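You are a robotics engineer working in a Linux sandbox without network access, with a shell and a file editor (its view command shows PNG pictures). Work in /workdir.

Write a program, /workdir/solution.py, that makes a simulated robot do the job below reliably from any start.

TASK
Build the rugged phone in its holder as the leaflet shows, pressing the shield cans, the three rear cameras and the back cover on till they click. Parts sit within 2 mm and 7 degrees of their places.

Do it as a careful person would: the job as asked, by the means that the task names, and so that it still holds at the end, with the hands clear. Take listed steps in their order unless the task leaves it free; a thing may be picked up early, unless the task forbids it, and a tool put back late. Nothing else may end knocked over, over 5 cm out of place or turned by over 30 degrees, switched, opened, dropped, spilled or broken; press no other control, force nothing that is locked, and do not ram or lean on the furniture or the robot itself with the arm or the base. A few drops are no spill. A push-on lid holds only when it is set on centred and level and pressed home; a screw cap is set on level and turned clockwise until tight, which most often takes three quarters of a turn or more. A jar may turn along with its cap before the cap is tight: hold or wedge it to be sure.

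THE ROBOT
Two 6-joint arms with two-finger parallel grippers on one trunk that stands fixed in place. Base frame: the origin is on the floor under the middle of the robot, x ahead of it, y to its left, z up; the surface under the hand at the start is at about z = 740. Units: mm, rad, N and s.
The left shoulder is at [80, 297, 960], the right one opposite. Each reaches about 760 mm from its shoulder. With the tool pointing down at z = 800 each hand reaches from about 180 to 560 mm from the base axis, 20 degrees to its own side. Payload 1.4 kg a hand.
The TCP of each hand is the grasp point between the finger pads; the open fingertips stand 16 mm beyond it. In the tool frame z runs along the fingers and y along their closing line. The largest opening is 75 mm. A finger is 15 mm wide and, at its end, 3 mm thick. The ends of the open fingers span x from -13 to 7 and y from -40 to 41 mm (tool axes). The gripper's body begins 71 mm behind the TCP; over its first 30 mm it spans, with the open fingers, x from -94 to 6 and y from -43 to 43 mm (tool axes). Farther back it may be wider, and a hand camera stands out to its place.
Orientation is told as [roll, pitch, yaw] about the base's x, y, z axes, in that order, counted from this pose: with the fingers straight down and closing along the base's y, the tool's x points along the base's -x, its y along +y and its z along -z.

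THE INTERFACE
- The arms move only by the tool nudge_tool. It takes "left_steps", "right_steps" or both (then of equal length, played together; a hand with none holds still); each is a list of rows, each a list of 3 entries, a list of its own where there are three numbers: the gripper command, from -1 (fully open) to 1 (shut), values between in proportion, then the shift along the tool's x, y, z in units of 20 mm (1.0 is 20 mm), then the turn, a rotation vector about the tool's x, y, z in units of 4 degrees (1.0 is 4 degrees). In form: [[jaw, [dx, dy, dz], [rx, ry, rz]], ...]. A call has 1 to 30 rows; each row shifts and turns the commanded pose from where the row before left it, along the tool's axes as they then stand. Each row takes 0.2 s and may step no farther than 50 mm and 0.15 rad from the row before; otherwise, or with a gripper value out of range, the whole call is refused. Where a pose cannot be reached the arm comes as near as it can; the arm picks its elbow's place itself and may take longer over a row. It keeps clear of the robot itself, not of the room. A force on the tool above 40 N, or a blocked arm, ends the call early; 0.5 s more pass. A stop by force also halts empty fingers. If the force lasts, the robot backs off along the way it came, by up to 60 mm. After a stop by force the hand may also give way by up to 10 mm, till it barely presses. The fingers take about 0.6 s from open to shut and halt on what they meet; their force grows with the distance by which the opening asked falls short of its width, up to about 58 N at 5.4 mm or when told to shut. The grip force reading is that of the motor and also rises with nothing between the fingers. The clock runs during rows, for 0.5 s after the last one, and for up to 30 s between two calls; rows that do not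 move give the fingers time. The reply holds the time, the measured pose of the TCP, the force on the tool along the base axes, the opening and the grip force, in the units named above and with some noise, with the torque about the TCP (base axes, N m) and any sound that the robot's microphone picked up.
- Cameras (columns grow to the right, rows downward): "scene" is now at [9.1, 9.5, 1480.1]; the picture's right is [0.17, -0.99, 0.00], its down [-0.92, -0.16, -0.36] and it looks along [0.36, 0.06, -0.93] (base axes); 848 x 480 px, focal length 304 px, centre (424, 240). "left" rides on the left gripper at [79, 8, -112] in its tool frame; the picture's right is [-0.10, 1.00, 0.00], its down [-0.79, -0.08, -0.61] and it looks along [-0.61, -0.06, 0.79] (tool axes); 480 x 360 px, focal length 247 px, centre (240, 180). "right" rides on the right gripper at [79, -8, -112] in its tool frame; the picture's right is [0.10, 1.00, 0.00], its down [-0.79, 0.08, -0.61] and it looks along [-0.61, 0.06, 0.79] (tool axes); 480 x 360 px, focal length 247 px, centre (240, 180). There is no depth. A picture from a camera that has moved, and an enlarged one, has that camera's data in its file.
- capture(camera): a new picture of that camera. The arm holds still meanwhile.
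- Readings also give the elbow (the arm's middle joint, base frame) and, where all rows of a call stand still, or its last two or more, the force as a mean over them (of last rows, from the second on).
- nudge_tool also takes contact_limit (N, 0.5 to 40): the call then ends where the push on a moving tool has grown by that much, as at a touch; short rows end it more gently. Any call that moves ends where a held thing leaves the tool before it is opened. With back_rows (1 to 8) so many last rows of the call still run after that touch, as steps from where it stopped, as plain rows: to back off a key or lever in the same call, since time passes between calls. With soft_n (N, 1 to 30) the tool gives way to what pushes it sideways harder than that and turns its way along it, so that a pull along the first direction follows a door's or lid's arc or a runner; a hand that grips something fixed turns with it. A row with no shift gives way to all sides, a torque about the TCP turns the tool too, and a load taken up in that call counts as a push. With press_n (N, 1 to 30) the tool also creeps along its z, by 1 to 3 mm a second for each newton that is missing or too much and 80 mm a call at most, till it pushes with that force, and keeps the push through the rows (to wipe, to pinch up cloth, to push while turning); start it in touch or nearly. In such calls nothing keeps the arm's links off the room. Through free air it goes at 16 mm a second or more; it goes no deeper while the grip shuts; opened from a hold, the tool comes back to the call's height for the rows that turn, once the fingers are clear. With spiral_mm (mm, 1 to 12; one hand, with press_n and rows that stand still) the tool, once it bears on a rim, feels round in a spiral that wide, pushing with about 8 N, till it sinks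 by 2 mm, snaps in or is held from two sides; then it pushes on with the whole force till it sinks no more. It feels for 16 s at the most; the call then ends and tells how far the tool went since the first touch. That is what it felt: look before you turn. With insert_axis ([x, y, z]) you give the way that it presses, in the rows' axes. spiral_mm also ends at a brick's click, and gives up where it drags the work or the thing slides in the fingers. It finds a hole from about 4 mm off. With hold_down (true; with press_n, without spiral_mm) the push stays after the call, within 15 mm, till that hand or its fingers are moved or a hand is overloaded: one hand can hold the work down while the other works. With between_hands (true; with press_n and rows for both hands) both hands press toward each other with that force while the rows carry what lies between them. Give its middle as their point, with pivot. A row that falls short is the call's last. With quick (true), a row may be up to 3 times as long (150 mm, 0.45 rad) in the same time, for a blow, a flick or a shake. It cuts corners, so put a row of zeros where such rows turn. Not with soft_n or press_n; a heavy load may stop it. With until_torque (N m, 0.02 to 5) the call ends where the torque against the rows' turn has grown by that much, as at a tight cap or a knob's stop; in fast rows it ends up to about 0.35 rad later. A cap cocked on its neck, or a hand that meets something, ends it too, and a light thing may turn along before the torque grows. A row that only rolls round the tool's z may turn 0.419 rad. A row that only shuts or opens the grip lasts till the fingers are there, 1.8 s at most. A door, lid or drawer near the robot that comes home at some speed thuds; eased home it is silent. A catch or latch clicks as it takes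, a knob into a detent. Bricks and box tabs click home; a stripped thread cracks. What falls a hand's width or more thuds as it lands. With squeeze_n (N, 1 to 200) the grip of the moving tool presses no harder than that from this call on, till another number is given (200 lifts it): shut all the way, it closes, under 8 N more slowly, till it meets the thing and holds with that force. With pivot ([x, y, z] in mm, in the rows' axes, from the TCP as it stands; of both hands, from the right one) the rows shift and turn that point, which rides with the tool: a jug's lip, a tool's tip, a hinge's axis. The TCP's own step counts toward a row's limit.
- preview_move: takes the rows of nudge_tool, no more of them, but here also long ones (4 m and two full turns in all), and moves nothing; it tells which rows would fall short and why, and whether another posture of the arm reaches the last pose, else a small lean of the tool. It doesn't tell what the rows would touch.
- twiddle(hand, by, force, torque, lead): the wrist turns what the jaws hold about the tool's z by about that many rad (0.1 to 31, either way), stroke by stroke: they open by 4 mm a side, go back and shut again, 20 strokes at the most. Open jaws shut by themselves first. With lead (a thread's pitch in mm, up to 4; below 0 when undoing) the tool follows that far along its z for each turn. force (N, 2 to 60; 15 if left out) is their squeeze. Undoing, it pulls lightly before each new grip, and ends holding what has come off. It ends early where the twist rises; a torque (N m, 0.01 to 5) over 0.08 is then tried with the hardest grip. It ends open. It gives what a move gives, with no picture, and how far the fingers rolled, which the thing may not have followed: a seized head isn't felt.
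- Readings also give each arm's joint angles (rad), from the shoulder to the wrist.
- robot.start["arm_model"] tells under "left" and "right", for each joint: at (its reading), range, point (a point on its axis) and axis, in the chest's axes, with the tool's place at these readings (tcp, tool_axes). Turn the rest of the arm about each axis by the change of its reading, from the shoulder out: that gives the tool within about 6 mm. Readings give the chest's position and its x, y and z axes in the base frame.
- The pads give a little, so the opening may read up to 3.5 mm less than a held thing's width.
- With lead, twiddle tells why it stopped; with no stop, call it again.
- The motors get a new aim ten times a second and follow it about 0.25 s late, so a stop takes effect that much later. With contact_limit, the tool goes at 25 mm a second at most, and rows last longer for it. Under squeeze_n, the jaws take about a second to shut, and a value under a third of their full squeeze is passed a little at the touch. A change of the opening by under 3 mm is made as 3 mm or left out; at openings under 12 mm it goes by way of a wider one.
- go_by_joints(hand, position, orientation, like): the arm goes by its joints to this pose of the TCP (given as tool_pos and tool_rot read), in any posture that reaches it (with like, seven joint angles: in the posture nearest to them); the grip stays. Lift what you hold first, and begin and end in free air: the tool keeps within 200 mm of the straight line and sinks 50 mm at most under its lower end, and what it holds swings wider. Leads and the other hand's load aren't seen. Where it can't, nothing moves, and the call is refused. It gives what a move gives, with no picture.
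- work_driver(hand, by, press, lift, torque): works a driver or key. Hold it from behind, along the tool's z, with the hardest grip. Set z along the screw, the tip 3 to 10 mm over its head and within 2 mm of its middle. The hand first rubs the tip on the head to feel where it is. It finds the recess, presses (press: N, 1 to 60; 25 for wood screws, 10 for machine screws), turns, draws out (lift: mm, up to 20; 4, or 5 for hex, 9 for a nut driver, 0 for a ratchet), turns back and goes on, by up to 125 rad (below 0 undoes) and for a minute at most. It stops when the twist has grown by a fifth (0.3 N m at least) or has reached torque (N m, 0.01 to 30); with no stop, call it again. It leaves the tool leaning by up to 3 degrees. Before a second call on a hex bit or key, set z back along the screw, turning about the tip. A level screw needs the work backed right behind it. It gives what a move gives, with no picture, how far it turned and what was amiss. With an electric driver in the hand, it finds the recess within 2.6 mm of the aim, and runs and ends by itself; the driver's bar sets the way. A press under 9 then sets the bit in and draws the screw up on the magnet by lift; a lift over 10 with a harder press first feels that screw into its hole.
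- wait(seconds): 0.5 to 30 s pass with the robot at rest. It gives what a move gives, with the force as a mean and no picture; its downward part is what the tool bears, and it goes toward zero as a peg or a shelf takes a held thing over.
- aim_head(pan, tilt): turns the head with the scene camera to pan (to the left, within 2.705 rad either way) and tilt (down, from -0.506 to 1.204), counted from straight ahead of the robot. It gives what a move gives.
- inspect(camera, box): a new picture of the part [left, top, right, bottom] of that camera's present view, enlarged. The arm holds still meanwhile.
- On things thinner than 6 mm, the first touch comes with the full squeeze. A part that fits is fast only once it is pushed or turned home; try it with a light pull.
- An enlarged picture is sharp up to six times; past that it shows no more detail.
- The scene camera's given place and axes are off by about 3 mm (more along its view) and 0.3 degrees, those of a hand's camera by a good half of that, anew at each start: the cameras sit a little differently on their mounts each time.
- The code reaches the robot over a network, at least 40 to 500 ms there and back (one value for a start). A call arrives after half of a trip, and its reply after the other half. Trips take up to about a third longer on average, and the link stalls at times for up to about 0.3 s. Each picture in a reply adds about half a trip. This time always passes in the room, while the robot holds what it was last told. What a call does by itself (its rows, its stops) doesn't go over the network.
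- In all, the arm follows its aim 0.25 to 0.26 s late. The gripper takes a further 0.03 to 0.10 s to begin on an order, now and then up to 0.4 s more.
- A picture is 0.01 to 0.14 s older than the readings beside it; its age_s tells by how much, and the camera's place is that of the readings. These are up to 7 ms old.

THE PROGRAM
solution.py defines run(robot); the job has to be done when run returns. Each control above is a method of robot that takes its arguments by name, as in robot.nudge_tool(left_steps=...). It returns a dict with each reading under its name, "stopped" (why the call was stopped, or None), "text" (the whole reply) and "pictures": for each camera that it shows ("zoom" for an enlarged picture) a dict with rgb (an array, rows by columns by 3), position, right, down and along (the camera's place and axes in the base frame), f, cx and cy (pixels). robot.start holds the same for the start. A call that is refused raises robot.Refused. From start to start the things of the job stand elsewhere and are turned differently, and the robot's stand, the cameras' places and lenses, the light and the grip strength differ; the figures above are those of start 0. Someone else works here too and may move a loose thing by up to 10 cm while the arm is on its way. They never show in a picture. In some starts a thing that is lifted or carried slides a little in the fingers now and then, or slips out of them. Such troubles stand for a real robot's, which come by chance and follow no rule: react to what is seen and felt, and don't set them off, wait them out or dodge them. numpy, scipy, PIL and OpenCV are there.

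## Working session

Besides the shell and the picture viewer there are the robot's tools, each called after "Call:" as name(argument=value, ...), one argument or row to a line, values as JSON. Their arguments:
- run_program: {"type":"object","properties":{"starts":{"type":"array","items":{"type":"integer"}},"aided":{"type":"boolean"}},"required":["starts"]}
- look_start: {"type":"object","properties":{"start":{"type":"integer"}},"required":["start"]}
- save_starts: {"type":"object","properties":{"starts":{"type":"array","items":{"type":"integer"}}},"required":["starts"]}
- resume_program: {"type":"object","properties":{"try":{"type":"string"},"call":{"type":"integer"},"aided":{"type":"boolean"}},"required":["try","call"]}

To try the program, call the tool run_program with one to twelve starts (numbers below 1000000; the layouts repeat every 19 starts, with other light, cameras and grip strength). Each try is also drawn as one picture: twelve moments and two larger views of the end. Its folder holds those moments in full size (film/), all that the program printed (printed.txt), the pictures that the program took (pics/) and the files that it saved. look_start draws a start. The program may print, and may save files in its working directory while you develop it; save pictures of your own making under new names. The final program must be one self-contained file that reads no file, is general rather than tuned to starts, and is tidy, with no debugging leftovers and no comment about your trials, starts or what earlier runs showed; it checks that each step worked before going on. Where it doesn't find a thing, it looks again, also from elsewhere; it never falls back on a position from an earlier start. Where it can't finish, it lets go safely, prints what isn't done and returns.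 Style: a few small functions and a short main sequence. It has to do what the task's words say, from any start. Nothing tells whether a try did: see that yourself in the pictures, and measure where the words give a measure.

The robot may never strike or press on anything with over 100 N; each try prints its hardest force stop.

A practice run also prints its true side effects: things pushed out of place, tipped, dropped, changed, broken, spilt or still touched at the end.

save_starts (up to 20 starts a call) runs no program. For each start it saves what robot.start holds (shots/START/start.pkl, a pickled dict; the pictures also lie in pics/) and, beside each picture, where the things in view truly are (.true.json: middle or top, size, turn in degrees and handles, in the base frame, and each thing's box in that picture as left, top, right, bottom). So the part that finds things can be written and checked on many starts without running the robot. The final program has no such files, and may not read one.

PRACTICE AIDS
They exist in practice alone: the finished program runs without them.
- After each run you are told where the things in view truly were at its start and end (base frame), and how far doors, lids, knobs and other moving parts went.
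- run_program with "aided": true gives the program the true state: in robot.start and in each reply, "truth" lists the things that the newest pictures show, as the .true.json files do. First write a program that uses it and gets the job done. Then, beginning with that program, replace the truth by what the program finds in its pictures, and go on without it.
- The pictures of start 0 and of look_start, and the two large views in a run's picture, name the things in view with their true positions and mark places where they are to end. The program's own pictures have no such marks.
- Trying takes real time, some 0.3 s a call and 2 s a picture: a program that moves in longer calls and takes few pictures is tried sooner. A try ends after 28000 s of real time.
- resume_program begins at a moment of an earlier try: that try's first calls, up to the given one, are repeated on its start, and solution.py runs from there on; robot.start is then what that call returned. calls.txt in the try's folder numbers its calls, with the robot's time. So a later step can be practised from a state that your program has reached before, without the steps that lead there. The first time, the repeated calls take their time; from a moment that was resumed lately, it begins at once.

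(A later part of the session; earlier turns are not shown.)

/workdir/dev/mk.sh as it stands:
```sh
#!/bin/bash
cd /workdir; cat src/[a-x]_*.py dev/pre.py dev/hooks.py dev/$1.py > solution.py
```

```bash
cd /workdir; cat src/g_job.py
```

```text
# ---------------------------------------------------------------- finding

# How far a part may be from where it is expected, along and about its axes.
RESTING, SIZED, LEFT, LOOSE = (3, 3, 0.05, 0.3, 0.3, 8), (3, 3, 1.5, 0.3, 0.3, 8), (1, 1, 0.2, 2, 2, 3), (6, 6, 6, 12, 12, 8)
CLEAR = 0.4
STATIONS = [np.array([x, y, 0]) for x in (-150, 0) for y in (-260, -90, 90, 260)]


class Bench:
    """The arms, what lies where in the mat frame, and the grip on the part that is in a hand."""

    def __init__(self, robot):
        self.robot, self.arms = robot, [Arm(robot, side) for side in ('left', 'right')]
        self.grip = self.just_found = None
        self.where = {name: kit_place(name) for name in KIT}

    def things(self, *skip):
        return [(solids, np.eye(4)) for solids in (BOARD, HOLDER, FRAME)] + [(SHAPES[name], T) for name, T in self.where.items() if name not in skip]

    def goal(self, name):
        place, base = PARTS[name][:2]
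        return (self.where[base] if base else np.eye(4)) @ pose(place)

    def in_place(self, name):
        off = inv(self.goal(name)) @ self.where[name]
        return np.hypot(*off[:2, 3]) < PLAY.get(name, 1.8) and -2.5 < off[2, 3] < 1.9 + (name in CLICKS) and lean_of(off) < 6 and abs(yaw_of(off)) < 6

    def take(self, arm):
        """Gets the other arm out of the way of one that is to work over the mat."""
        for other in self.arms:
            if other is not arm:
                other.park()


def find_mat(bench):
    """Finds the mat with the scene camera, before or after the arms make way, or else with a hand's, and tells the arms where it is."""
    whole, found = BOARD + HOLDER + FRAME, []
    for camera, lean, needed in (('scene', 0.1, 0.55), ('scene', 0.1, 0.35), ('left', 4, 0.35), ('right', 4, 0.35)):
        picture = bench.robot.capture(camera=camera)['pictures'][camera]
        view = View(picture, camera_pose(picture))
        guess = search(whole, view, [], (480, 0, 748), 420, 0.3, 3)[1]
        found += [locate(whole, guess @ flat(0, 0, 0, yaw), [view], [], (10, 10, 1, lean, lean, 2), 10) for yaw in (0, 180)]
        mat, share = max(found, key=lambda match: match[1])
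        say('mat', camera, mat[:3, 3], round(yaw_of(mat), 2), np.array([match[1] for match in found]))
        for arm in bench.arms:
            arm.park()
        if share > needed:
            for arm in bench.arms:
                arm.errors[9:] = *mat[:3, 3], yaw_of(mat)
            return
    raise Failed('the mat is not in sight')


def lookout(arm):
    """A pose high over the mat on an arm's own side."""
    return best_hand([arm], (-60, 130 if arm.side == 'left' else -130, 90), (0, 0, 0))[1]


def take_bearings(bench, arm):
    bench.take(arm)
    arm.go(lookout(arm))
    arm.look(bench.things())
    say('first look', arm.side, np.array(arm.share), arm.errors)


def calibrate(bench, arm):
    """Corrects the mount of an arm's camera by how it shows the fingertips over bare mat, at spot after spot till two agree."""
    bench.take(arm)
    start, eyes = lookout(arm), []
    hand = pose((0, 0, 36), start[:3, :3])
    eye, tips = carry(hand, arm.mount[:3, 3]), carry(hand, FINGERTIPS)
    behind = np.vstack([eye + (tip - eye) * eye[2] / (eye[2] - tip[2]) + patch((34, 30), 8) for tip in tips])
    hands = [pose(spot) @ hand for spot in SPOTS if bare(bench.things(), spot + behind)]
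    costs = strain(arm, hands) + [np.linalg.norm((hand - start)[:3, 3]) / 100 for hand in hands]
    for k in np.argsort(costs)[:24:3]:
        with suppress(Failed):
            arm.go(hands[k])
            arm.look(bench.things())
            eye = arm.find_eye()
            eyes += [eye] * (eye is not None)
        if any(np.linalg.norm(other - eyes[-1]) < 0.6 for other in eyes[:-1]):
            break
    if not eyes:
        raise Failed('the fingertips are not clear in the pictures')
    arm.mount = pose(np.median(eyes, 0), arm.mount[:3, :3])
    arm.cov[:6, :6] += np.eye(6) * 0.01 ** 2
    arm.look(bench.things())


def look_at(bench, arm, name, T):
    """A wide and an enlarged view of a part that is expected at a pose."""
    size = extent(name)
    return arm.look(bench.things(name), [(SHAPES[name], T)], (carry(T, (0, 0, size[2] / 2)), max(70, 1.4 * size.max())))


def go_over(bench, point, spot):
    """Takes an open hand to where a point lies at a spot of the hand's frame, and gives its arm."""
    arm, hand = best_hand(bench.arms, point, spot)
    bench.take(arm)
    arm.jaw = 75
    arm.go(hand)
    return arm


def survey(bench, name, point):
    """Looks down round a point from high up, and gives the pose of the best match for a part."""
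    view = go_over(bench, point, (35, 0, -210)).look(bench.things(), close=(point, 380))[1]
    score, T = search(SHAPES[name], view, bench.things(), point, 160, 1.3, 6)
    say('  search', name, point, round(score, 3), T[:3, 3], round(yaw_of(T)))
    if score < 0.16:
        raise Lost('nothing here looks like the ' + name)
    ray = T[:3, 3] - view.T[:3, 3]
    return pose(ray / ray[2] * max(heights(bench.things(), T[None, :3, 3])[0], 0)) @ T


def resting(name, T, things):
    """The pose in which a part would lie on the things, level or leaning, over the place of a given pose."""
    points = patch(extent(name)[:2] - 2, 4)
    ground = heights(things, carry(flat(*T[:2, 3], 0, yaw_of(T)), points))
    a, b, z = linprog((0, 0, 1), -(points + (0, 0, 1)), -ground, bounds=[(-0.6, 0.6), (-0.6, 0.6), (None, None)]).x
    return flat(*T[:2, 3], z, yaw_of(T)) @ pose(rotation=turn('xy', *np.degrees(np.arctan((b, -a)))))


def buried(name, T, things):
    """Whether a part at a pose would be sunk in the things: all of its underside, or a good share of its top."""
    points = patch(extent(name)[:2] - 2, 4)
    top = heights([(SHAPES[name], np.eye(4))], points)
    under, over = carry(T, points), carry(T, np.c_[points[:, :2], top][top > 0])
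    return np.mean(heights(things, under) > under[:, 2] + 2.5) > 0.8 or np.mean(heights(things, over) > over[:, 2] + 1.5) > 0.2


def identify(name, guess, last, goal, views, others):
    """The pose of a loose part near a guess, by wide and enlarged views in turn: of those that look alike, the one nearest to its last."""
    solids, close = SHAPES[name], views[1::2]
    starts = [guess @ pose(rotation=turn('xy', *lean)) for lean in ((0, 0), (20, 0), (-20, 0), (0, 9), (0, -9))]
    starts += [resting(name, guess @ flat(0, 0, 0, yaw), others) for yaw in (0, -20, 20)]
    found = [locate(solids, T, close, others, LEFT) for T in (guess, goal) if np.linalg.norm((T - guess)[:2, 3]) < 20]
    found += [locate(solids, T @ flat(0, 0, 0, yaw), close, others, LOOSE, 15) for T in starts for yaw in (0, 180)]
    T = max(found, key=lambda match: match[1] + evidence(solids, match[0], close, others) - buried(name, match[0], others))[0]
    found = [locate(solids, T @ flat(0, 0, 0, yaw), views, others, LOOSE) for yaw in range(0, 360, 90)]
    T, share = max(found, key=lambda match: match[1] - abs(yaw_of(inv(last) @ match[0])) / 3000)
    say('   examined', name, np.array([t[1] for t in found]), T[:3, 3], round(yaw_of(T), 1), 'lean', round(lean_of(T), 1), 'evidence', round(evidence(solids, T, close, others), 2), 'buried' * int(buried(name, T, others)))
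    needed = 0.5 if np.linalg.norm((T - last)[:2, 3]) < 5 else 0.7
    if evidence(solids, T, close, others) < max(0, needed - share) or share < 0.32 or buried(name, T, others):
        raise Lost('this is not the ' + name)
    ground = heights(others, carry(T, patch(extent(name)[:2] - 2, 4))).max()
    if lean_of(T) < 3 + 40 / extent(name).max() and abs(T[2, 3] - ground) < 1.5:
        T, share = locate(solids, flat(*T[:2, 3], ground, yaw_of(T)), views, others, RESTING)
        say('   level', round(share, 2), T[:3, 3], round(yaw_of(T), 1))
    return T


def find(bench, name, last, likely=False):
    """Searches for a part till it has been seen closely from two sides: at its last place if that is likely, round it, then all over the mat."""
    bench.where.pop(name, None)
    near = last[:3, 3] * (1, 1, 0)
    for point in [None] * likely + sorted([near, *STATIONS], key=lambda point: np.linalg.norm(point - near)):
        try:
            guess = last if point is None else survey(bench, name, point)
            views = join(look_at(bench, go_over(bench, guess[:3, 3], (-10, 40 * s, -55)), name, guess) for s in SIDES)
            bench.where[name] = identify(name, guess, last, bench.goal(name), views, bench.things())
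            bench.just_found = name
            return
        except Failed as why:
            say('  not found:', why)
    raise Failed('the %s is not to be found' % name)


def see(bench, arm, name, spread):
    """Looks at a part where it was last known to be. Gives the evidence that it is there, and notes just where if that is clear."""
    solids, T, others = SHAPES[name], bench.where[name], bench.things(name)
    views = look_at(bench, arm, name, T)
    near, far = (locate(solids, T, views, others, spread, reach) for reach in (0, 5))
    found, share = far if far[1] > max(near[1] + 0.12, 0.45) else near
    say('    see', np.array(arm.share), round(near[1], 2), brief(inv(T) @ near[0]), *(('|', round(far[1], 2), brief(inv(T) @ far[0])) if far[1] > near[1] + 0.05 else ()), *(('ev', round(evidence(solids, found, views[1:], others), 2)) if share < 0.45 else ()))
    there = 1 if share > 0.45 else evidence(solids, found, views[1:], others)
    bench.where[name] = found if there > CLEAR else T
    return there


# ---------------------------------------------------------------- handling

def pick(bench, grip):
    """Takes a part into the hand."""
    arm, name = grip.arm, grip.name
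    bench.take(arm)
    arm.jaw = opening = min(grip.width + grip.gaps[0], 75)
    arm.go(above(bench.where[name] @ grip.hand, 14))
    sure, bench.just_found = bench.just_found == name, None
    for attempt in range(8):
        # Once it has been seen, the fingers may hide it.
        if see(bench, arm, name, SIZED if name in FLAT else RESTING) < (-0.2 if attempt or sure else CLEAR):
            raise Lost('the %s is not where it was' % name)
        target, leeway = bench.where[name] @ grip.hand, 1 + attempt / 7
        if arm.settle(target, np.array([1.2, 2, 0.45]) * leeway, 3):
            # The joints may creep while the fingers shut.
            arm.grip(0, squeeze_n=30)
            if abs(arm.miss(target)[2]) < leeway:
                break
            say('  crept', arm.miss(target))
            arm.grip(opening)
    else:
        raise Failed('the fingers do not get round the ' + name)
    bench.grip = grip
    # The fingers have centred the part between them, and squared it unless it is round.
    off = step_of(inv(grip.axes) @ grip.hand @ inv(arm.pose()) @ bench.where[name] @ grip.axes)
    grip.held = inv(grip.hand) @ grip.axes @ step_pose(off * (1, 0, 1, 1, 1, name in ROUND)) @ inv(grip.axes)
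    say('  gripped', round(arm.width, 2), 'of', grip.width, 'in hand', off[:3], np.degrees(off[3:]))
    if not grip.holds():
        raise Lost('the fingers missed the ' + name)


def see_held(bench, grip):
    """Checks that the part is still in the hand, and gives its pose by a fresh look."""
    arm = grip.arm
    if not grip.holds():
        raise Lost('the %s has slipped out' % grip.name)
    look_at(bench, arm, grip.name, arm.pose() @ grip.held)
    return arm.pose() @ grip.held


def put(bench, grip, goal):
    """Carries the held part to a goal and lowers it there, anew till it has gone all the way down."""
    arm, name, target, refusals = grip.arm, grip.name, goal @ inv(grip.held), 0
    rim = max(heights(bench.things(name), carry(goal, patch(extent(name)[:2] + 4, 1.5))).max() - goal[2, 3], 0)
    seated = max(overlap(bench.things(name), target, grip.width, 0) + 1, 2.3 if name in CLICKS else 1.7)
    level, slant, hover = CARRY + max(grip.axes[2, 3] - 3, 0), SLANTS.get(name, 0), rim + max(3.5, rim / 2)
    arm.go(above(target, hover + 4.5), level)
    see_held(bench, grip)
    for attempt in range(12):
        arm.settle(arm.over(target, hover, slant), (0.8, 0.8, 1.5) if rim > 5 else (1.2, 1.2, 1.5))
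        arm.bear(above(target, 0.5), 4, slant)
        off = inv(goal) @ see_held(bench, grip)
        aside = np.abs(off[:2, 3]).max()
        say('  down', attempt, 'rim', round(rim, 1), round(seated, 1), np.array(arm.share), brief(off), 'F', arm.force, 'snapped' * arm.snapped, 'width', arm.width)
        if arm.snapped or goal[2, 3] <= FOAM or -2.5 < off[2, 3] < seated and aside < 1 + attempt / 8:
            return
        refusals += aside < 1
        if refusals == 3:
            break
    raise Failed('the %s does not seat' % name)


def release(bench):
    """Lets go of the held part and lifts the hand off it."""
    grip, bench.grip = bench.grip, None
    arm = grip.arm
    bench.where[grip.name] = arm.pose() @ grip.held
    a = arm.pose()
    arm.grip(min(max(grip.width, arm.width) + grip.gaps[1], 75))
    say('  released', (a @ grip.held - bench.where[grip.name])[:3, 3], (arm.pose() - a)[:3, 3], round(arm.width - arm.jaw, 1))
    arm.lift(14)


def lay_aside(bench):
    """After a mishap: lets go of what a hand still holds, on a free place if it can, and else right under the hand."""
    grip = bench.grip
    arm, name, things = grip.arm, grip.name, bench.things(grip.name)
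    T, last = arm.pose() @ grip.held, bench.where[name]
    with suppress(Failed):
        if arm.width > 2.5 and (abs(T[2, 3] - last[2, 3]) > 3 or np.linalg.norm((T - last)[:2, 3]) > 8):
            cost, _, place = stopover(bench.arms, name, [grip], T[:3, 3], bench.goal(name), things)
            say('  laying aside', name, cost, place is not None and place[:3, 3])
            if cost < np.inf:
                put(bench, grip, place)
    T = arm.pose() @ grip.held
    fall = min(heights(things, carry(T, patch(extent(name)[:2] - 4, 2))).max() - T[2, 3], 0)
    with suppress(Failed):
        if arm.width > 2.5:
            arm.bear(above(arm.pose(), fall), 2)
    with suppress(Failed):
        release(bench)
    bench.where[name] = above(T, fall)


def move(bench, name, aside=False):
    """Takes a part to its goal, or one leg toward it. After a mishap it finds the part again instead."""
    grip = None
    try:
        grip, place = plan(bench.arms, name, bench.where[name], bench.goal(name), bench.things(name), aside)
        say(name, grip.arm.side, grip.yaw, grip.tilt, 'cost', round(grip.cost, 2), grip.gaps, '' if place[2, 3] > FOAM else ('via', place[:3, 3], yaw_of(place)), 'clock', grip.arm.reply['clock'])
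        pick(bench, grip)
        put(bench, grip, place)
        release(bench)
        # Let go, a part sinks to its seat; one that has yet to click stays a little above it.
        T, fitted = bench.where[name], place[2, 3] > FOAM
        bench.where[name] = flat(*T[:2, 3], place[2, 3] + 1.2 * (fitted and name in CLICKS and not grip.arm.snapped), yaw_of(T))
        if see(bench, grip.arm, name, LEFT) < CLEAR or fitted and not bench.in_place(name):
            say('  left', brief(inv(place) @ bench.where[name]))
            raise Lost('the %s lies amiss' % name)
        say('  left', brief(inv(place) @ bench.where[name]))
    except Failed as why:
        say('FAILED', name, why, [(arm.side, arm.width) for arm in bench.arms], bench.grip is not None)
        if grip and not isinstance(why, Lost):
            grip.arm.setbacks[name, grip.yaw] += 1
        if bench.grip:
            lay_aside(bench)
        find(bench, name, bench.where[name], likely=True)


def press(bench, name):
    """Presses on a part with the shut fingers, harder each time, till it clicks. Tells whether it is home."""
    arm, hand = best_hand(bench.arms, carry(bench.where[name], (0, 0, extent(name)[2])), (-5, 0, 0), TILTS[TILTS > 0])
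    bench.take(arm)
    arm.jaw = 0
    arm.go(above(hand, 10))
    forces, rests = [15, 22, 29, 36, 46], []
    for _ in range(10):
        look_at(bench, arm, name, bench.where[name])
        arm.settle(arm.over(hand, 4), (1.5, 1.5, 1.5), 3)
        arm.bear(hand, 3)
        miss = arm.miss(hand) + (0, 0, (bench.where[name] - bench.goal(name))[2, 3])
        say('  on', miss, 'snapped' * arm.snapped)
        if np.hypot(*miss[:2]) < 2 and not arm.snapped:
            rests.append(miss[2])
            arm.push(forces.pop(0))
        arm.lift(10)
        if arm.snapped or not forces:
            break
    # A part that lies as deep as its seat and takes the hardest push has clicked unheard.
    return arm.snapped or not forces and np.mean(rests) < 0.7


# ---------------------------------------------------------------- the job

def uncover(bench, name):
    """Lays aside on the mat whatever leans on a part."""
    for other in 3 * list(bench.where):
        T = bench.where[other]
        if other != name and lean_of(T) > 3 and (heights([(SHAPES[name], bench.where[name])], carry(T, patch(extent(other)[:2] + 4, 3))) > 0).any():
            say('clearing', other)
            move(bench, other, aside=True)


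def fit_part(bench, name):
    """Puts one part in its place in the phone, and clicks it in if it is of that kind."""
    uncover(bench, name)
    for arm in bench.arms:
        arm.snapped = False
    for _ in range(10):
        move(bench, name)
        if name not in CLICKS and bench.in_place(name):
            return
        with suppress(Failed):
            if name in CLICKS and (any(arm.snapped for arm in bench.arms) or bench.in_place(name) and press(bench, name)):
                bench.where[name] = bench.goal(name)
                return
        say('AGAIN', name, brief(inv(bench.goal(name)) @ bench.where[name]))
    raise Failed('the %s does not go in' % name)


def run(robot):
    bench, todo = Bench(robot), list(PARTS)
    try:
        find_mat(bench)
        bracket = bench.where.pop('camera bracket')
        for arm in bench.arms:
            take_bearings(bench, arm)
        find(bench, 'back cover', pose(2 * MAT_MIDDLE))
        find(bench, 'camera bracket', bracket)
        for arm in bench.arms[::-1]:
            calibrate(bench, arm)
        while todo:
            fit_part(bench, todo[0])
            say('DONE', todo[0], round(time.time() - T0))
            todo.pop(0)
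    except (Failed, robot.Refused) as why:
        print('Stopped because %s. Not fitted: %s.' % (why, ', '.join(todo)))
        say('GAVE UP', why)
        if bench.grip:
            lay_aside(bench)
    for arm in bench.arms:
        with suppress(Failed):
            arm.park()
```

```bash
cd /workdir; sed -n 225,315p src/d_vision.py; sed -n 1,100p src/e_arm.py
```

```text
        frame = frame @ step_pose(step)
    return frame @ inv(axes), share


def shades(view, things, step):
    """At every so many pixels: the picture's tone with the light's tint taken out, and the tone that the things should show."""
    uv = np.moveaxis(np.indices(view.free.shape)[::-1, ::step, ::step], 0, 2)
    depth, colour = cast(things, view.T[:3, 3], view.rays(uv.reshape(-1, 2)))
    seen, due = tones(cv2.blur(view.rgb, (3, 3))[::step, ::step]), tones(colour.reshape(*uv.shape[:2], 3))
    free = view.free[::step, ::step] > 0
    known = free & (depth.reshape(free.shape) < FAR)
    return seen - np.median((seen - due)[known if known.any() else free], 0), due


def evidence(solids, T, views, others):
    """Whether the colours of the views speak for a thing at a pose (up to 1) or against it (down to -1)."""
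    sums = np.zeros(2)
    for view in views:
        seen, due = np.stack([shades(view, things, 5) for things in (others, [*others, (solids, T)])], 1)
        sums += np.linalg.norm(seen - due, axis=3)[:, (due[0] != due[1]).any(2) & (view.free[::5, ::5] > 0)].sum(1)
    return (sums[0] - sums[1]) / (sums.sum() + 1e-9)


def from_above(middle, radius, scale):
    """An empty view of a square round a point from far above, with so many pixels to a mm, and the points that it shows."""
    size = 2 * int(radius * scale) + 1
    view = View({'rgb': np.zeros((size, size, 3)), 'f': FAR * scale, 'cx': size / 2, 'cy': size / 2},
                pose(np.add(middle, (0, 0, FAR)), turn('x', 180)))
    down, right = (np.indices((size, size)) - size // 2) / scale
    return view, middle + np.dstack([right, -down, 0 * right])


def surprises(view, known, points):
    """At points near the mat: the picture's tone, how far it is from what the known things explain, and whether it counts."""
    maps = view.pixels(points).astype(np.float32)
    tone, due = (cv2.remap(layer.astype(np.float32), maps / 2, None, cv2.INTER_LINEAR) for layer in shades(view, known, 2))
    odd = np.min([np.linalg.norm(tone - np.roll(due, (a, b), (0, 1)), axis=2) for a in (-2, 0, 2) for b in (-2, 0, 2)], 0)
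    return tone, odd, (np.abs(points - MAT_MIDDLE)[..., :2] < np.add(MAT_SHAPE[0][2:4], (45, 80))).all(2)


def search(solids, view, known, middle, radius, scale, step):
    """The best match for a thing that lies level with a point and within a radius of it: its score and pose.

    Edges count, and where there are known things, also the colours that these don't explain. step: the degrees between the turns tried.
    """
    solids = np.asarray(solids)
    top = np.add(middle, (0, 0, solids[:, 4:6].mean()))
    seen, points = from_above(top, radius, scale)
    maps = view.pixels(points).astype(np.float32)
    seen.rgb, seen.free = view.sample(maps), cv2.remap(view.free, maps, None, cv2.INTER_NEAREST)
    model, spots = from_above(top, np.linalg.norm(np.abs(solids[:, :2]) + solids[:, 2:4], axis=1).max() + 8, scale)
    depth, colour = cast([(solids, pose(middle))], model.T[:3, 3], unit(spots - model.T[:3, 3]).reshape(-1, 3))
    inside, colour, layers, found = depth.reshape(model.free.shape) < 2 * FAR, colour.reshape(model.rgb.shape), [], []
    if known:
        colour[~inside] = MAT
        tone, odd, near = surprises(view, known, points)
        for paint in np.unique(colour[inside], axis=0):
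            off, mask = np.linalg.norm(tone - tones(paint), axis=2), np.float32((colour == paint).all(2) & inside)
            layers.append((np.float32((odd - off) / (odd + off + 0.1) * seen.free * near),
                           (mask - 0.6 * cv2.GaussianBlur(mask, (0, 0), 5) * ~inside) / inside.sum()))
        seen.free = seen.free * near * cv2.dilate(np.clip(odd / 0.12 - 0.9, 0, 1), np.ones((7, 7)))
    slopes_seen = cv2.split(np.dstack(gradients(seen, 1)))
    for yaw in range(-180, 180, step):
        warp = cv2.getRotationMatrix2D(model.centre, yaw, 1)
        model.rgb, *masks = (cv2.warpAffine(np.float32(picture), warp, inside.shape, borderMode=cv2.BORDER_REPLICATE)
                             for picture in (colour, *(mask for _, mask in layers)))
        slopes_due = np.dstack(gradients(model, 1))
        pairs = zip([*slopes_seen, *(layer for layer, _ in layers)], [*cv2.split(slopes_due / (slopes_due ** 2).sum()), *masks])
        _, score, _, (u, v) = cv2.minMaxLoc(sum(cv2.filter2D(layer, -1, mask, borderType=cv2.BORDER_CONSTANT) for layer, mask in pairs))
        found.append((score, flat(*points[v, u, :2], middle[2], yaw)))
    return max(found, key=lambda match: match[0])


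def fingertip(view):
    """The middle of the last 6 square mm of the finger that an enlarged view shows against the mat. None if it isn't clear."""
    crop = np.s_[95:265, 150:330]
    blue, free = cv2.GaussianBlur(view.rgb[..., 2] - view.rgb[..., 0], (0, 0), 1.5)[crop], view.free[crop] > 0
    dark = blue < 0.5 * np.median(blue[free])
    labels = cv2.connectedComponents(dark.astype(np.uint8))[1]
    finger = labels == np.bincount(labels[dark & ~free], minlength=2).argmax()
    top = finger.any(1).argmax()
    column = int(np.flatnonzero(finger[top]).mean())
    window = np.zeros_like(finger)
    window[max(top - 15, 0):top + 45, max(column - 45, 0):column + 45] = True
    near = cv2.dilate(finger.astype(np.uint8), np.ones((9, 9))) > 0
    if (window & ~near).sum() < 1500 or np.median(blue[free]) < 20:
        return None
    finger = window & near & (blue < (np.median(blue[window & ~near]) + np.median(blue[window & finger])) / 2)
    counts = finger.sum(1)
    weight = finger * np.clip((6 * (view.f / FOCUS) ** 2 - np.cumsum(counts) + counts) / np.maximum(counts, 1), 0, 1)[:, None]
    return (np.indices(finger.shape)[::-1] * weight).sum((1, 2)) / (weight.sum() + 1e-9) + (crop[1].start, crop[0].start)


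# ---------------------------------------------------------------- arms
# A hand's pose has its origin between the ends of the fingers, y along the closing line, z up the fingers and
# x away from its camera.

UPRIGHT = np.diag([-1.0, 1.0, -1.0])
TIPS = pose((2, 0, 16), UPRIGHT)
JOINTS = [0, 1, 3, 4, 5, 6]
STIFFNESS = np.array([80, 80, 80, 10, 10, 10]) * 1000.0
FRICTION = np.array([0.0045, 0.013, 0.009, 0.007, 0.0085, 0.005])
SLACK, BENT, CARRY, NEAR = 0.0025, 0.42, 48, 340
# A finger's sections: height, the far edge's x and the thickness.
FINGER = np.array([[0, 8, 3.2], [20, 26, 7.5], [60, 67, 24], [75, 80, 27]])
# The front edge of the plate that the arms stand on, in the base frame.
PLATE = np.array([163, 0, 856])
# Balls round the hand's bulk, the camera first: their middles in the hand's frame, and their radii.
BULK, RADII = np.array([(-77, 0, 128, 1), *((x, 50 * s, 71, 1) for x in (1, 92) for s in SIDES)]), np.array([24, 10, 10, 10, 10])
FINGERTIPS = np.array([[-4, -39.35, 0.85], [-4, 39.35, 0.85]])


class Failed(Exception):
    """A step didn't work."""


class Stopped(Failed):
    """The robot ended a move early."""


class Lost(Failed):
    """A part isn't where it was."""


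def hand_pose(p, yaw, tilt):
    return pose(p, turn('yz', -tilt, yaw))


class Chain:
    """The joints and links of one arm, in the base frame."""

    def __init__(self, start, side):
        model, chest = start['arm_model'][side], np.array(start['chest position'])
        self.at, self.range = np.array(model['at'])[JOINTS], np.array(model['range'])[JOINTS].T + [[0.02], [-0.02]]
        self.range[0, 2] = BENT
        self.points, self.axes = np.array(model['point'])[JOINTS] + chest, unit(np.array(model['axis'])[JOINTS])
        self.home = pose(model['tcp'] + chest, Rotation.from_matrix(np.transpose(model['tool_axes'])).as_matrix()) @ TIPS

    def forward(self, q):
        """The hand's poses and Jacobians for rows of joint angles."""
        q = np.atleast_2d(q)
        spins = Rotation.from_rotvec(((q - self.at)[..., None] * self.axes).reshape(-1, 3)).as_matrix().reshape(-1, 6, 3, 3)
        T, axes, points = np.tile(np.eye(4), (len(q), 1, 1)), np.zeros((len(q), 6, 3)), np.zeros((len(q), 6, 3))
        for j in range(6):
            axes[:, j], points[:, j] = T[:, :3, :3] @ self.axes[j], T[:, :3, :3] @ self.points[j] + T[:, :3, 3]
            T[:, :3, :3] = T[:, :3, :3] @ spins[:, j]
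            T[:, :3, 3] = points[:, j] - T[:, :3, :3] @ self.points[j]
        T = T @ self.home
        return T, np.concatenate([np.cross(axes, T[:, None, :3, 3] - points), axes], 2).mT

    def inverse(self, T, q=None, rounds=20, offsets=0):
        """Joint angles for the hand's poses, and by how many mm each falls short."""
        T, scale = np.reshape(T, (-1, 4, 4)), np.array([1, 1, 1, 200, 200, 200])
        if q is None:
            bearing = np.arctan2(*(T[:, :2, 3] - self.points[0, :2]).T[::-1])
            roll = (np.arctan2(-T[:, 0, 1], T[:, 1, 1]) - bearing + np.pi) % (2 * np.pi) - np.pi
            mirror = np.sign(self.axes[0, 2])
            q = np.c_[mirror * bearing, np.tile([0.8, 1.3, 1.0, 1.57], (len(T), 1)), -mirror * roll]
        q = np.atleast_2d(q)
        for _ in range(rounds):
            now, J = self.forward(q + offsets)
            gap = scale * np.c_[T[:, :3, 3] - now[:, :3, 3], Rotation.from_matrix(T[:, :3, :3] @ now[:, :3, :3].mT).as_rotvec()]
            J, step = J * scale[:, None], 0 * q
            for _ in range(2):
                J = J * ~((q <= self.range[0]) & (step < 0) | (q >= self.range[1]) & (step > 0))[:, None]
                step = np.linalg.solve(J.mT @ J + 4 * np.eye(6), J.mT @ gap[..., None])[..., 0]
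            q = np.clip(q + step / np.maximum(1, np.abs(step).max(1, keepdims=True) / 0.3), *self.range)
        return q, np.linalg.norm(gap, axis=1)


class Arm(Chain):
    """One arm: its readings, what has been learnt about their errors, and moves that allow for its friction."""

    def __init__(self, robot, side):
        super().__init__(robot.start, side)
        self.robot, self.side, self.jaw = robot, side, 75.0
        self.parked, self.snapped, self.setbacks = False, False, Counter()
        # The readings' errors: six joint offsets, the sag of three joints under load, and the mat's place and turn.
        self.errors, self.cov = np.zeros(13), np.diag(np.r_[[0.04] * 6, [0.015] * 3, 8, 8, 6, 0.6] ** 2)
        # How far each joint trails its command: whichever way it moves, and on top of that against its motion.
        self.drag, self.drag_cov = np.c_[np.zeros(6), FRICTION], np.tile(np.diag([0.005, 0.002]) ** 2, (6, 1, 1))
        self.q = np.array(robot.start[side + '_joint angles'])[JOINTS]
        self.turret = self.q[0]
        self.note(robot.start)
        self.aim, self.command = self.reading, self.q
        self.mount = inv(self.reading) @ camera_pose(robot.start['pictures'][side])
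        self.reset()

    def note(self, reply):
        """Takes in the readings of a reply."""
        self.reply, self.width, self.force = reply, reply[self.side + '_width'], np.array(reply[self.side + '_force'])
```

```bash
cd /workdir; cat dev/pre.py dev/hooks.py dev/none.py; cat dev/ev.sh dev/lg.sh dev/fin.py; dev/mk.sh none; python3 -c "import ast;ast.parse(open('solution.py').read())"; wc solution.py
```

```text
import pickle
ORG={0:(410,86),1:(560,-64),2:(510,-14),3:(410,-14),4:(460,86),5:(460,86),6:(510,-14),7:(460,86),8:(460,36),9:(510,86),10:(410,86),11:(460,-14),12:(560,136),13:(410,86),14:(510,36),15:(510,-14),16:(460,36),17:(510,136),18:(510,86)}
np.set_printoptions(precision=2,suppress=True,linewidth=200)
def say(*a):
    with open('log.txt','a') as f: print(*a,file=f)
def kit_things(skip=()):
    return [(BOARD,np.eye(4)),(HOLDER,np.eye(4)),(FRAME,np.eye(4))]+[(SHAPES[n],flat(k[0],k[1],FOAM,k[4])) for n,k in KIT.items() if n in SHAPES and n not in skip and n!='camera bracket']
def true_origin(robot):
    t={x['name']:x for x in robot.start['truth']}
    k=[n for n in ('earpiece','main board','loudspeaker','charging coil','sim reader','large camera','port guard') if n in t][0]
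    O=np.array(t[k]['centre'])-[*KIT[k][:2],0]; O[2]=748
    return O
import time
T0=time.time()
def draw(view,edges,s=2,reach=3):
    im=cv2.resize(view.rgb.astype(np.uint8)[...,::-1],None,fx=s,fy=s,interpolation=cv2.INTER_CUBIC)
    m=cv2.resize(view.free,im.shape[1::-1],interpolation=cv2.INTER_NEAREST)==0
    im[m]=im[m]//2+np.array([60,0,60],np.uint8)
    for e in edges:
        if not len(e.points): continue
        f,st=peaks(e.responses(reach),np.zeros(len(e.points)),1.0)
        for p,ok in zip(view.pixels(e.points),(st>.35)&(abs(f)<1.2)):
            cv2.circle(im,tuple(np.rint(((p+.5)*s-.5)*16).astype(int)),16,(0,255,0) if ok else (0,0,255),-1,cv2.LINE_AA,4)
    return im
_locate=locate; COUNT=[0]
def locate(solids,guess,views,others,spread,reach=0,axes=np.eye(4)):
    T,share=_locate(solids,guess,views,others,spread,reach,axes)
    if reach: return T,share
    COUNT[0]+=1
    name=[n for n in SHAPES if SHAPES[n] is solids]
    pickle.dump(dict(name=name,guess=guess,T=T,share=share,spread=spread,reach=reach,axes=axes,others=[(np.asarray(s,np.float32),t) for s,t in others],views=[dict(jpg=cv2.imencode('.png',v.rgb.astype(np.uint8))[1],f=v.f,centre=v.centre,enlarged=v.enlarged,free=cv2.imencode('.png',v.free)[1],T=v.T) for v in views]),open('loc%03d.pkl'%COUNT[0],'wb'))
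    with open('log.txt','a') as f: f.write('[%d]'%COUNT[0])
    return T,share
def brief(T):
    s=step_of(T); return '%s %s'%(s[:3],np.degrees(s[3:]).round(1))
_search=search
def search(solids,view,known,*a):
    COUNT[0]+=1; v=view
    pickle.dump(dict(name=[n for n in SHAPES if SHAPES[n] is solids],args=a,others=[(np.asarray(s,np.float32),t) for s,t in known],views=[dict(jpg=cv2.imencode('.png',v.rgb.astype(np.uint8))[1],f=v.f,centre=v.centre,enlarged=True,free=cv2.imencode('.png',v.free)[1],T=v.T)]),open('loc%03d.pkl'%COUNT[0],'wb'))
    with open('log.txt','a') as f: f.write('[%d]'%COUNT[0])
    return _search(solids,view,known,*a)
def resumed(robot,start,upto,extra={}):
    """A bench at a later moment: the parts before upto lie in the phone."""
    first=pickle.load(open('/workdir/shots/%d/start.pkl'%(start%19),'rb'))
    now=dict(robot.start); now['arm_model']=first['arm_model']; pics={}
    for side in ('left','right'):
        pics[side]=robot.capture(camera=side)['pictures'][side]
    now['pictures']=pics
    now.update({k:v for k,v in robot.wait(seconds=0.5).items() if k!='pictures'}); robot.start=now
    bench=Bench(robot)
    for arm in bench.arms: arm.errors[9:12]=*ORG[start%19],748; arm.jaw=arm.width
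    bench.where.pop('camera bracket')
    for name in list(PARTS)[:list(PARTS).index(upto) if upto else None]: bench.where[name]=bench.goal(name)
    bench.where.update(extra)
    return bench
_run=run
def run(robot):
    cap=robot.capture
    def capture(**k):
        r=cap(**k)
        if 'truth' in r:
            with open('truth.pkl','ab') as f: pickle.dump((COUNT[0],r['clock'] if 'clock' in r else None,r['truth']),f)
        return r
    try: robot.capture=capture
    except Exception as e: say('no hook',e)
    _run(robot)
def pack(v): return dict(jpg=cv2.imencode('.png',v.rgb.astype(np.uint8))[1],f=v.f,centre=v.centre,enlarged=v.enlarged,free=cv2.imencode('.png',v.free)[1],T=v.T)
def dump_looks():
    _look=Arm.look
    def look(self,things,others=(),close=None):
        before=self.pose(); views=_look(self,things,others,close); COUNT[0]+=1
        pickle.dump(dict(name=['look'],before=before@self.mount,T=self.pose(),share=self.share[-1],mount=self.mount,things=[(np.asarray(s,np.float32),t) for s,t in things],others=[(np.asarray(s,np.float32),t) for s,t in others],views=[pack(v) for v in views]),open('loc%03d.pkl'%COUNT[0],'wb'))
        say('   look',COUNT[0],self.pose()[:3,3],'change',(self.pose()-before)[:3,3])
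        return views
    Arm.look=look
#!/bin/bash
# only the notable events of runs
for r in "$@"; do echo "== $r"; sed 's/np.float64//g; s/\(\[[0-9]*\]\)*\(\[[0-9]*\]\)/\2/' /workdir/runs/$r/log.txt | grep -E "FAILED|GAVE|NO BEAR|not found|STOP|down [2-9]|clearing|laying|press.* (29|36) |Trace" | cut -c1-${W:-130} | uniq -c | sed 's/^ *1 //' | head -${N:-25}; done
#!/bin/bash
# lg.sh RUN 'from regex' [lines] : the log from there on, without settle lines
sed 's/np.float64//g; s/\(\[[0-9]*\]\)*\(\[[0-9]*\]\)/\2/' /workdir/runs/$1/log.txt | awk -v r="$2" '$0~r{p=1} p' | grep -vE "${X:-settle|    body}" | head -${3:-30} | tr -s ' ' | cut -c1-${W:-160}
# final truth of every part in aided runs: fin.py RUNPREFIX
import pickle,sys,glob,numpy as np
exec(open('/workdir/dev/pre.py').read().split('np.set_print')[0])
G={'earpiece':(0,74,767),'selfie camera':(26,74,767),'headphone socket':(-26,74,767),'loudspeaker':(-21,-56.5,767),'vibration motor':(5,-56.5,767),'sim reader':(26.25,-56.5,766),'main board':(0,47.5,768),'camera bracket':(0,47.5,771),'charge port board':(0,-74,768),'port guard':(0,-74,770),'antenna strip+':(32.6,14,767),'antenna strip-':(-32.6,-34,767),'flat battery':(0,-8,767),'charging coil':(0,-10,773),'long shield can':(-16,37,770),'short shield can':(14,37,770),'large camera':(-23,54,772),'medium camera':(1,54,772),'small camera':(22.5,54,772),'rugged back cover':(0,0,775)}
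for d in sorted(sum((glob.glob('/workdir/runs/%s*'%a) for a in sys.argv[1:]),[])):
    try: f=open(d+'/truth.pkl','rb')
    except OSError: continue
    O=np.array([*ORG[int(d.split('start')[1])%19],0]); last={}; n=0
    while True:
        try: n,_,truth=pickle.load(f)
        except EOFError: break
        for t in truth:
            k=t['name']; p=np.array(t['centre'])-O
            if k=='antenna strip':
                if p[1]<-100: continue
                k+='+' if p[0]>0 else '-'
            last[k]=(n,p,t.get('yaw',0)+90,t.get('tilt',0))
    bad=[]
    for k,g in G.items():
        if k not in last: bad.append(k+' unseen'); continue
        m,p,yaw,tilt=last[k]; yaw=(yaw+180)%360-180
        if np.hypot(*(p-g)[:2])>2.1 or abs(p[2]-g[2])>1.1 or tilt>3 or abs(yaw)>5 and 'motor' not in k: bad.append('%s@%d/%d %s yaw %d tilt %d'%(k,m,n,(p-g).round(1),yaw,tilt))
    print(d.split('/')[-1],'OK' if not bad else bad)
 1497 10900 81143 solution.py
```

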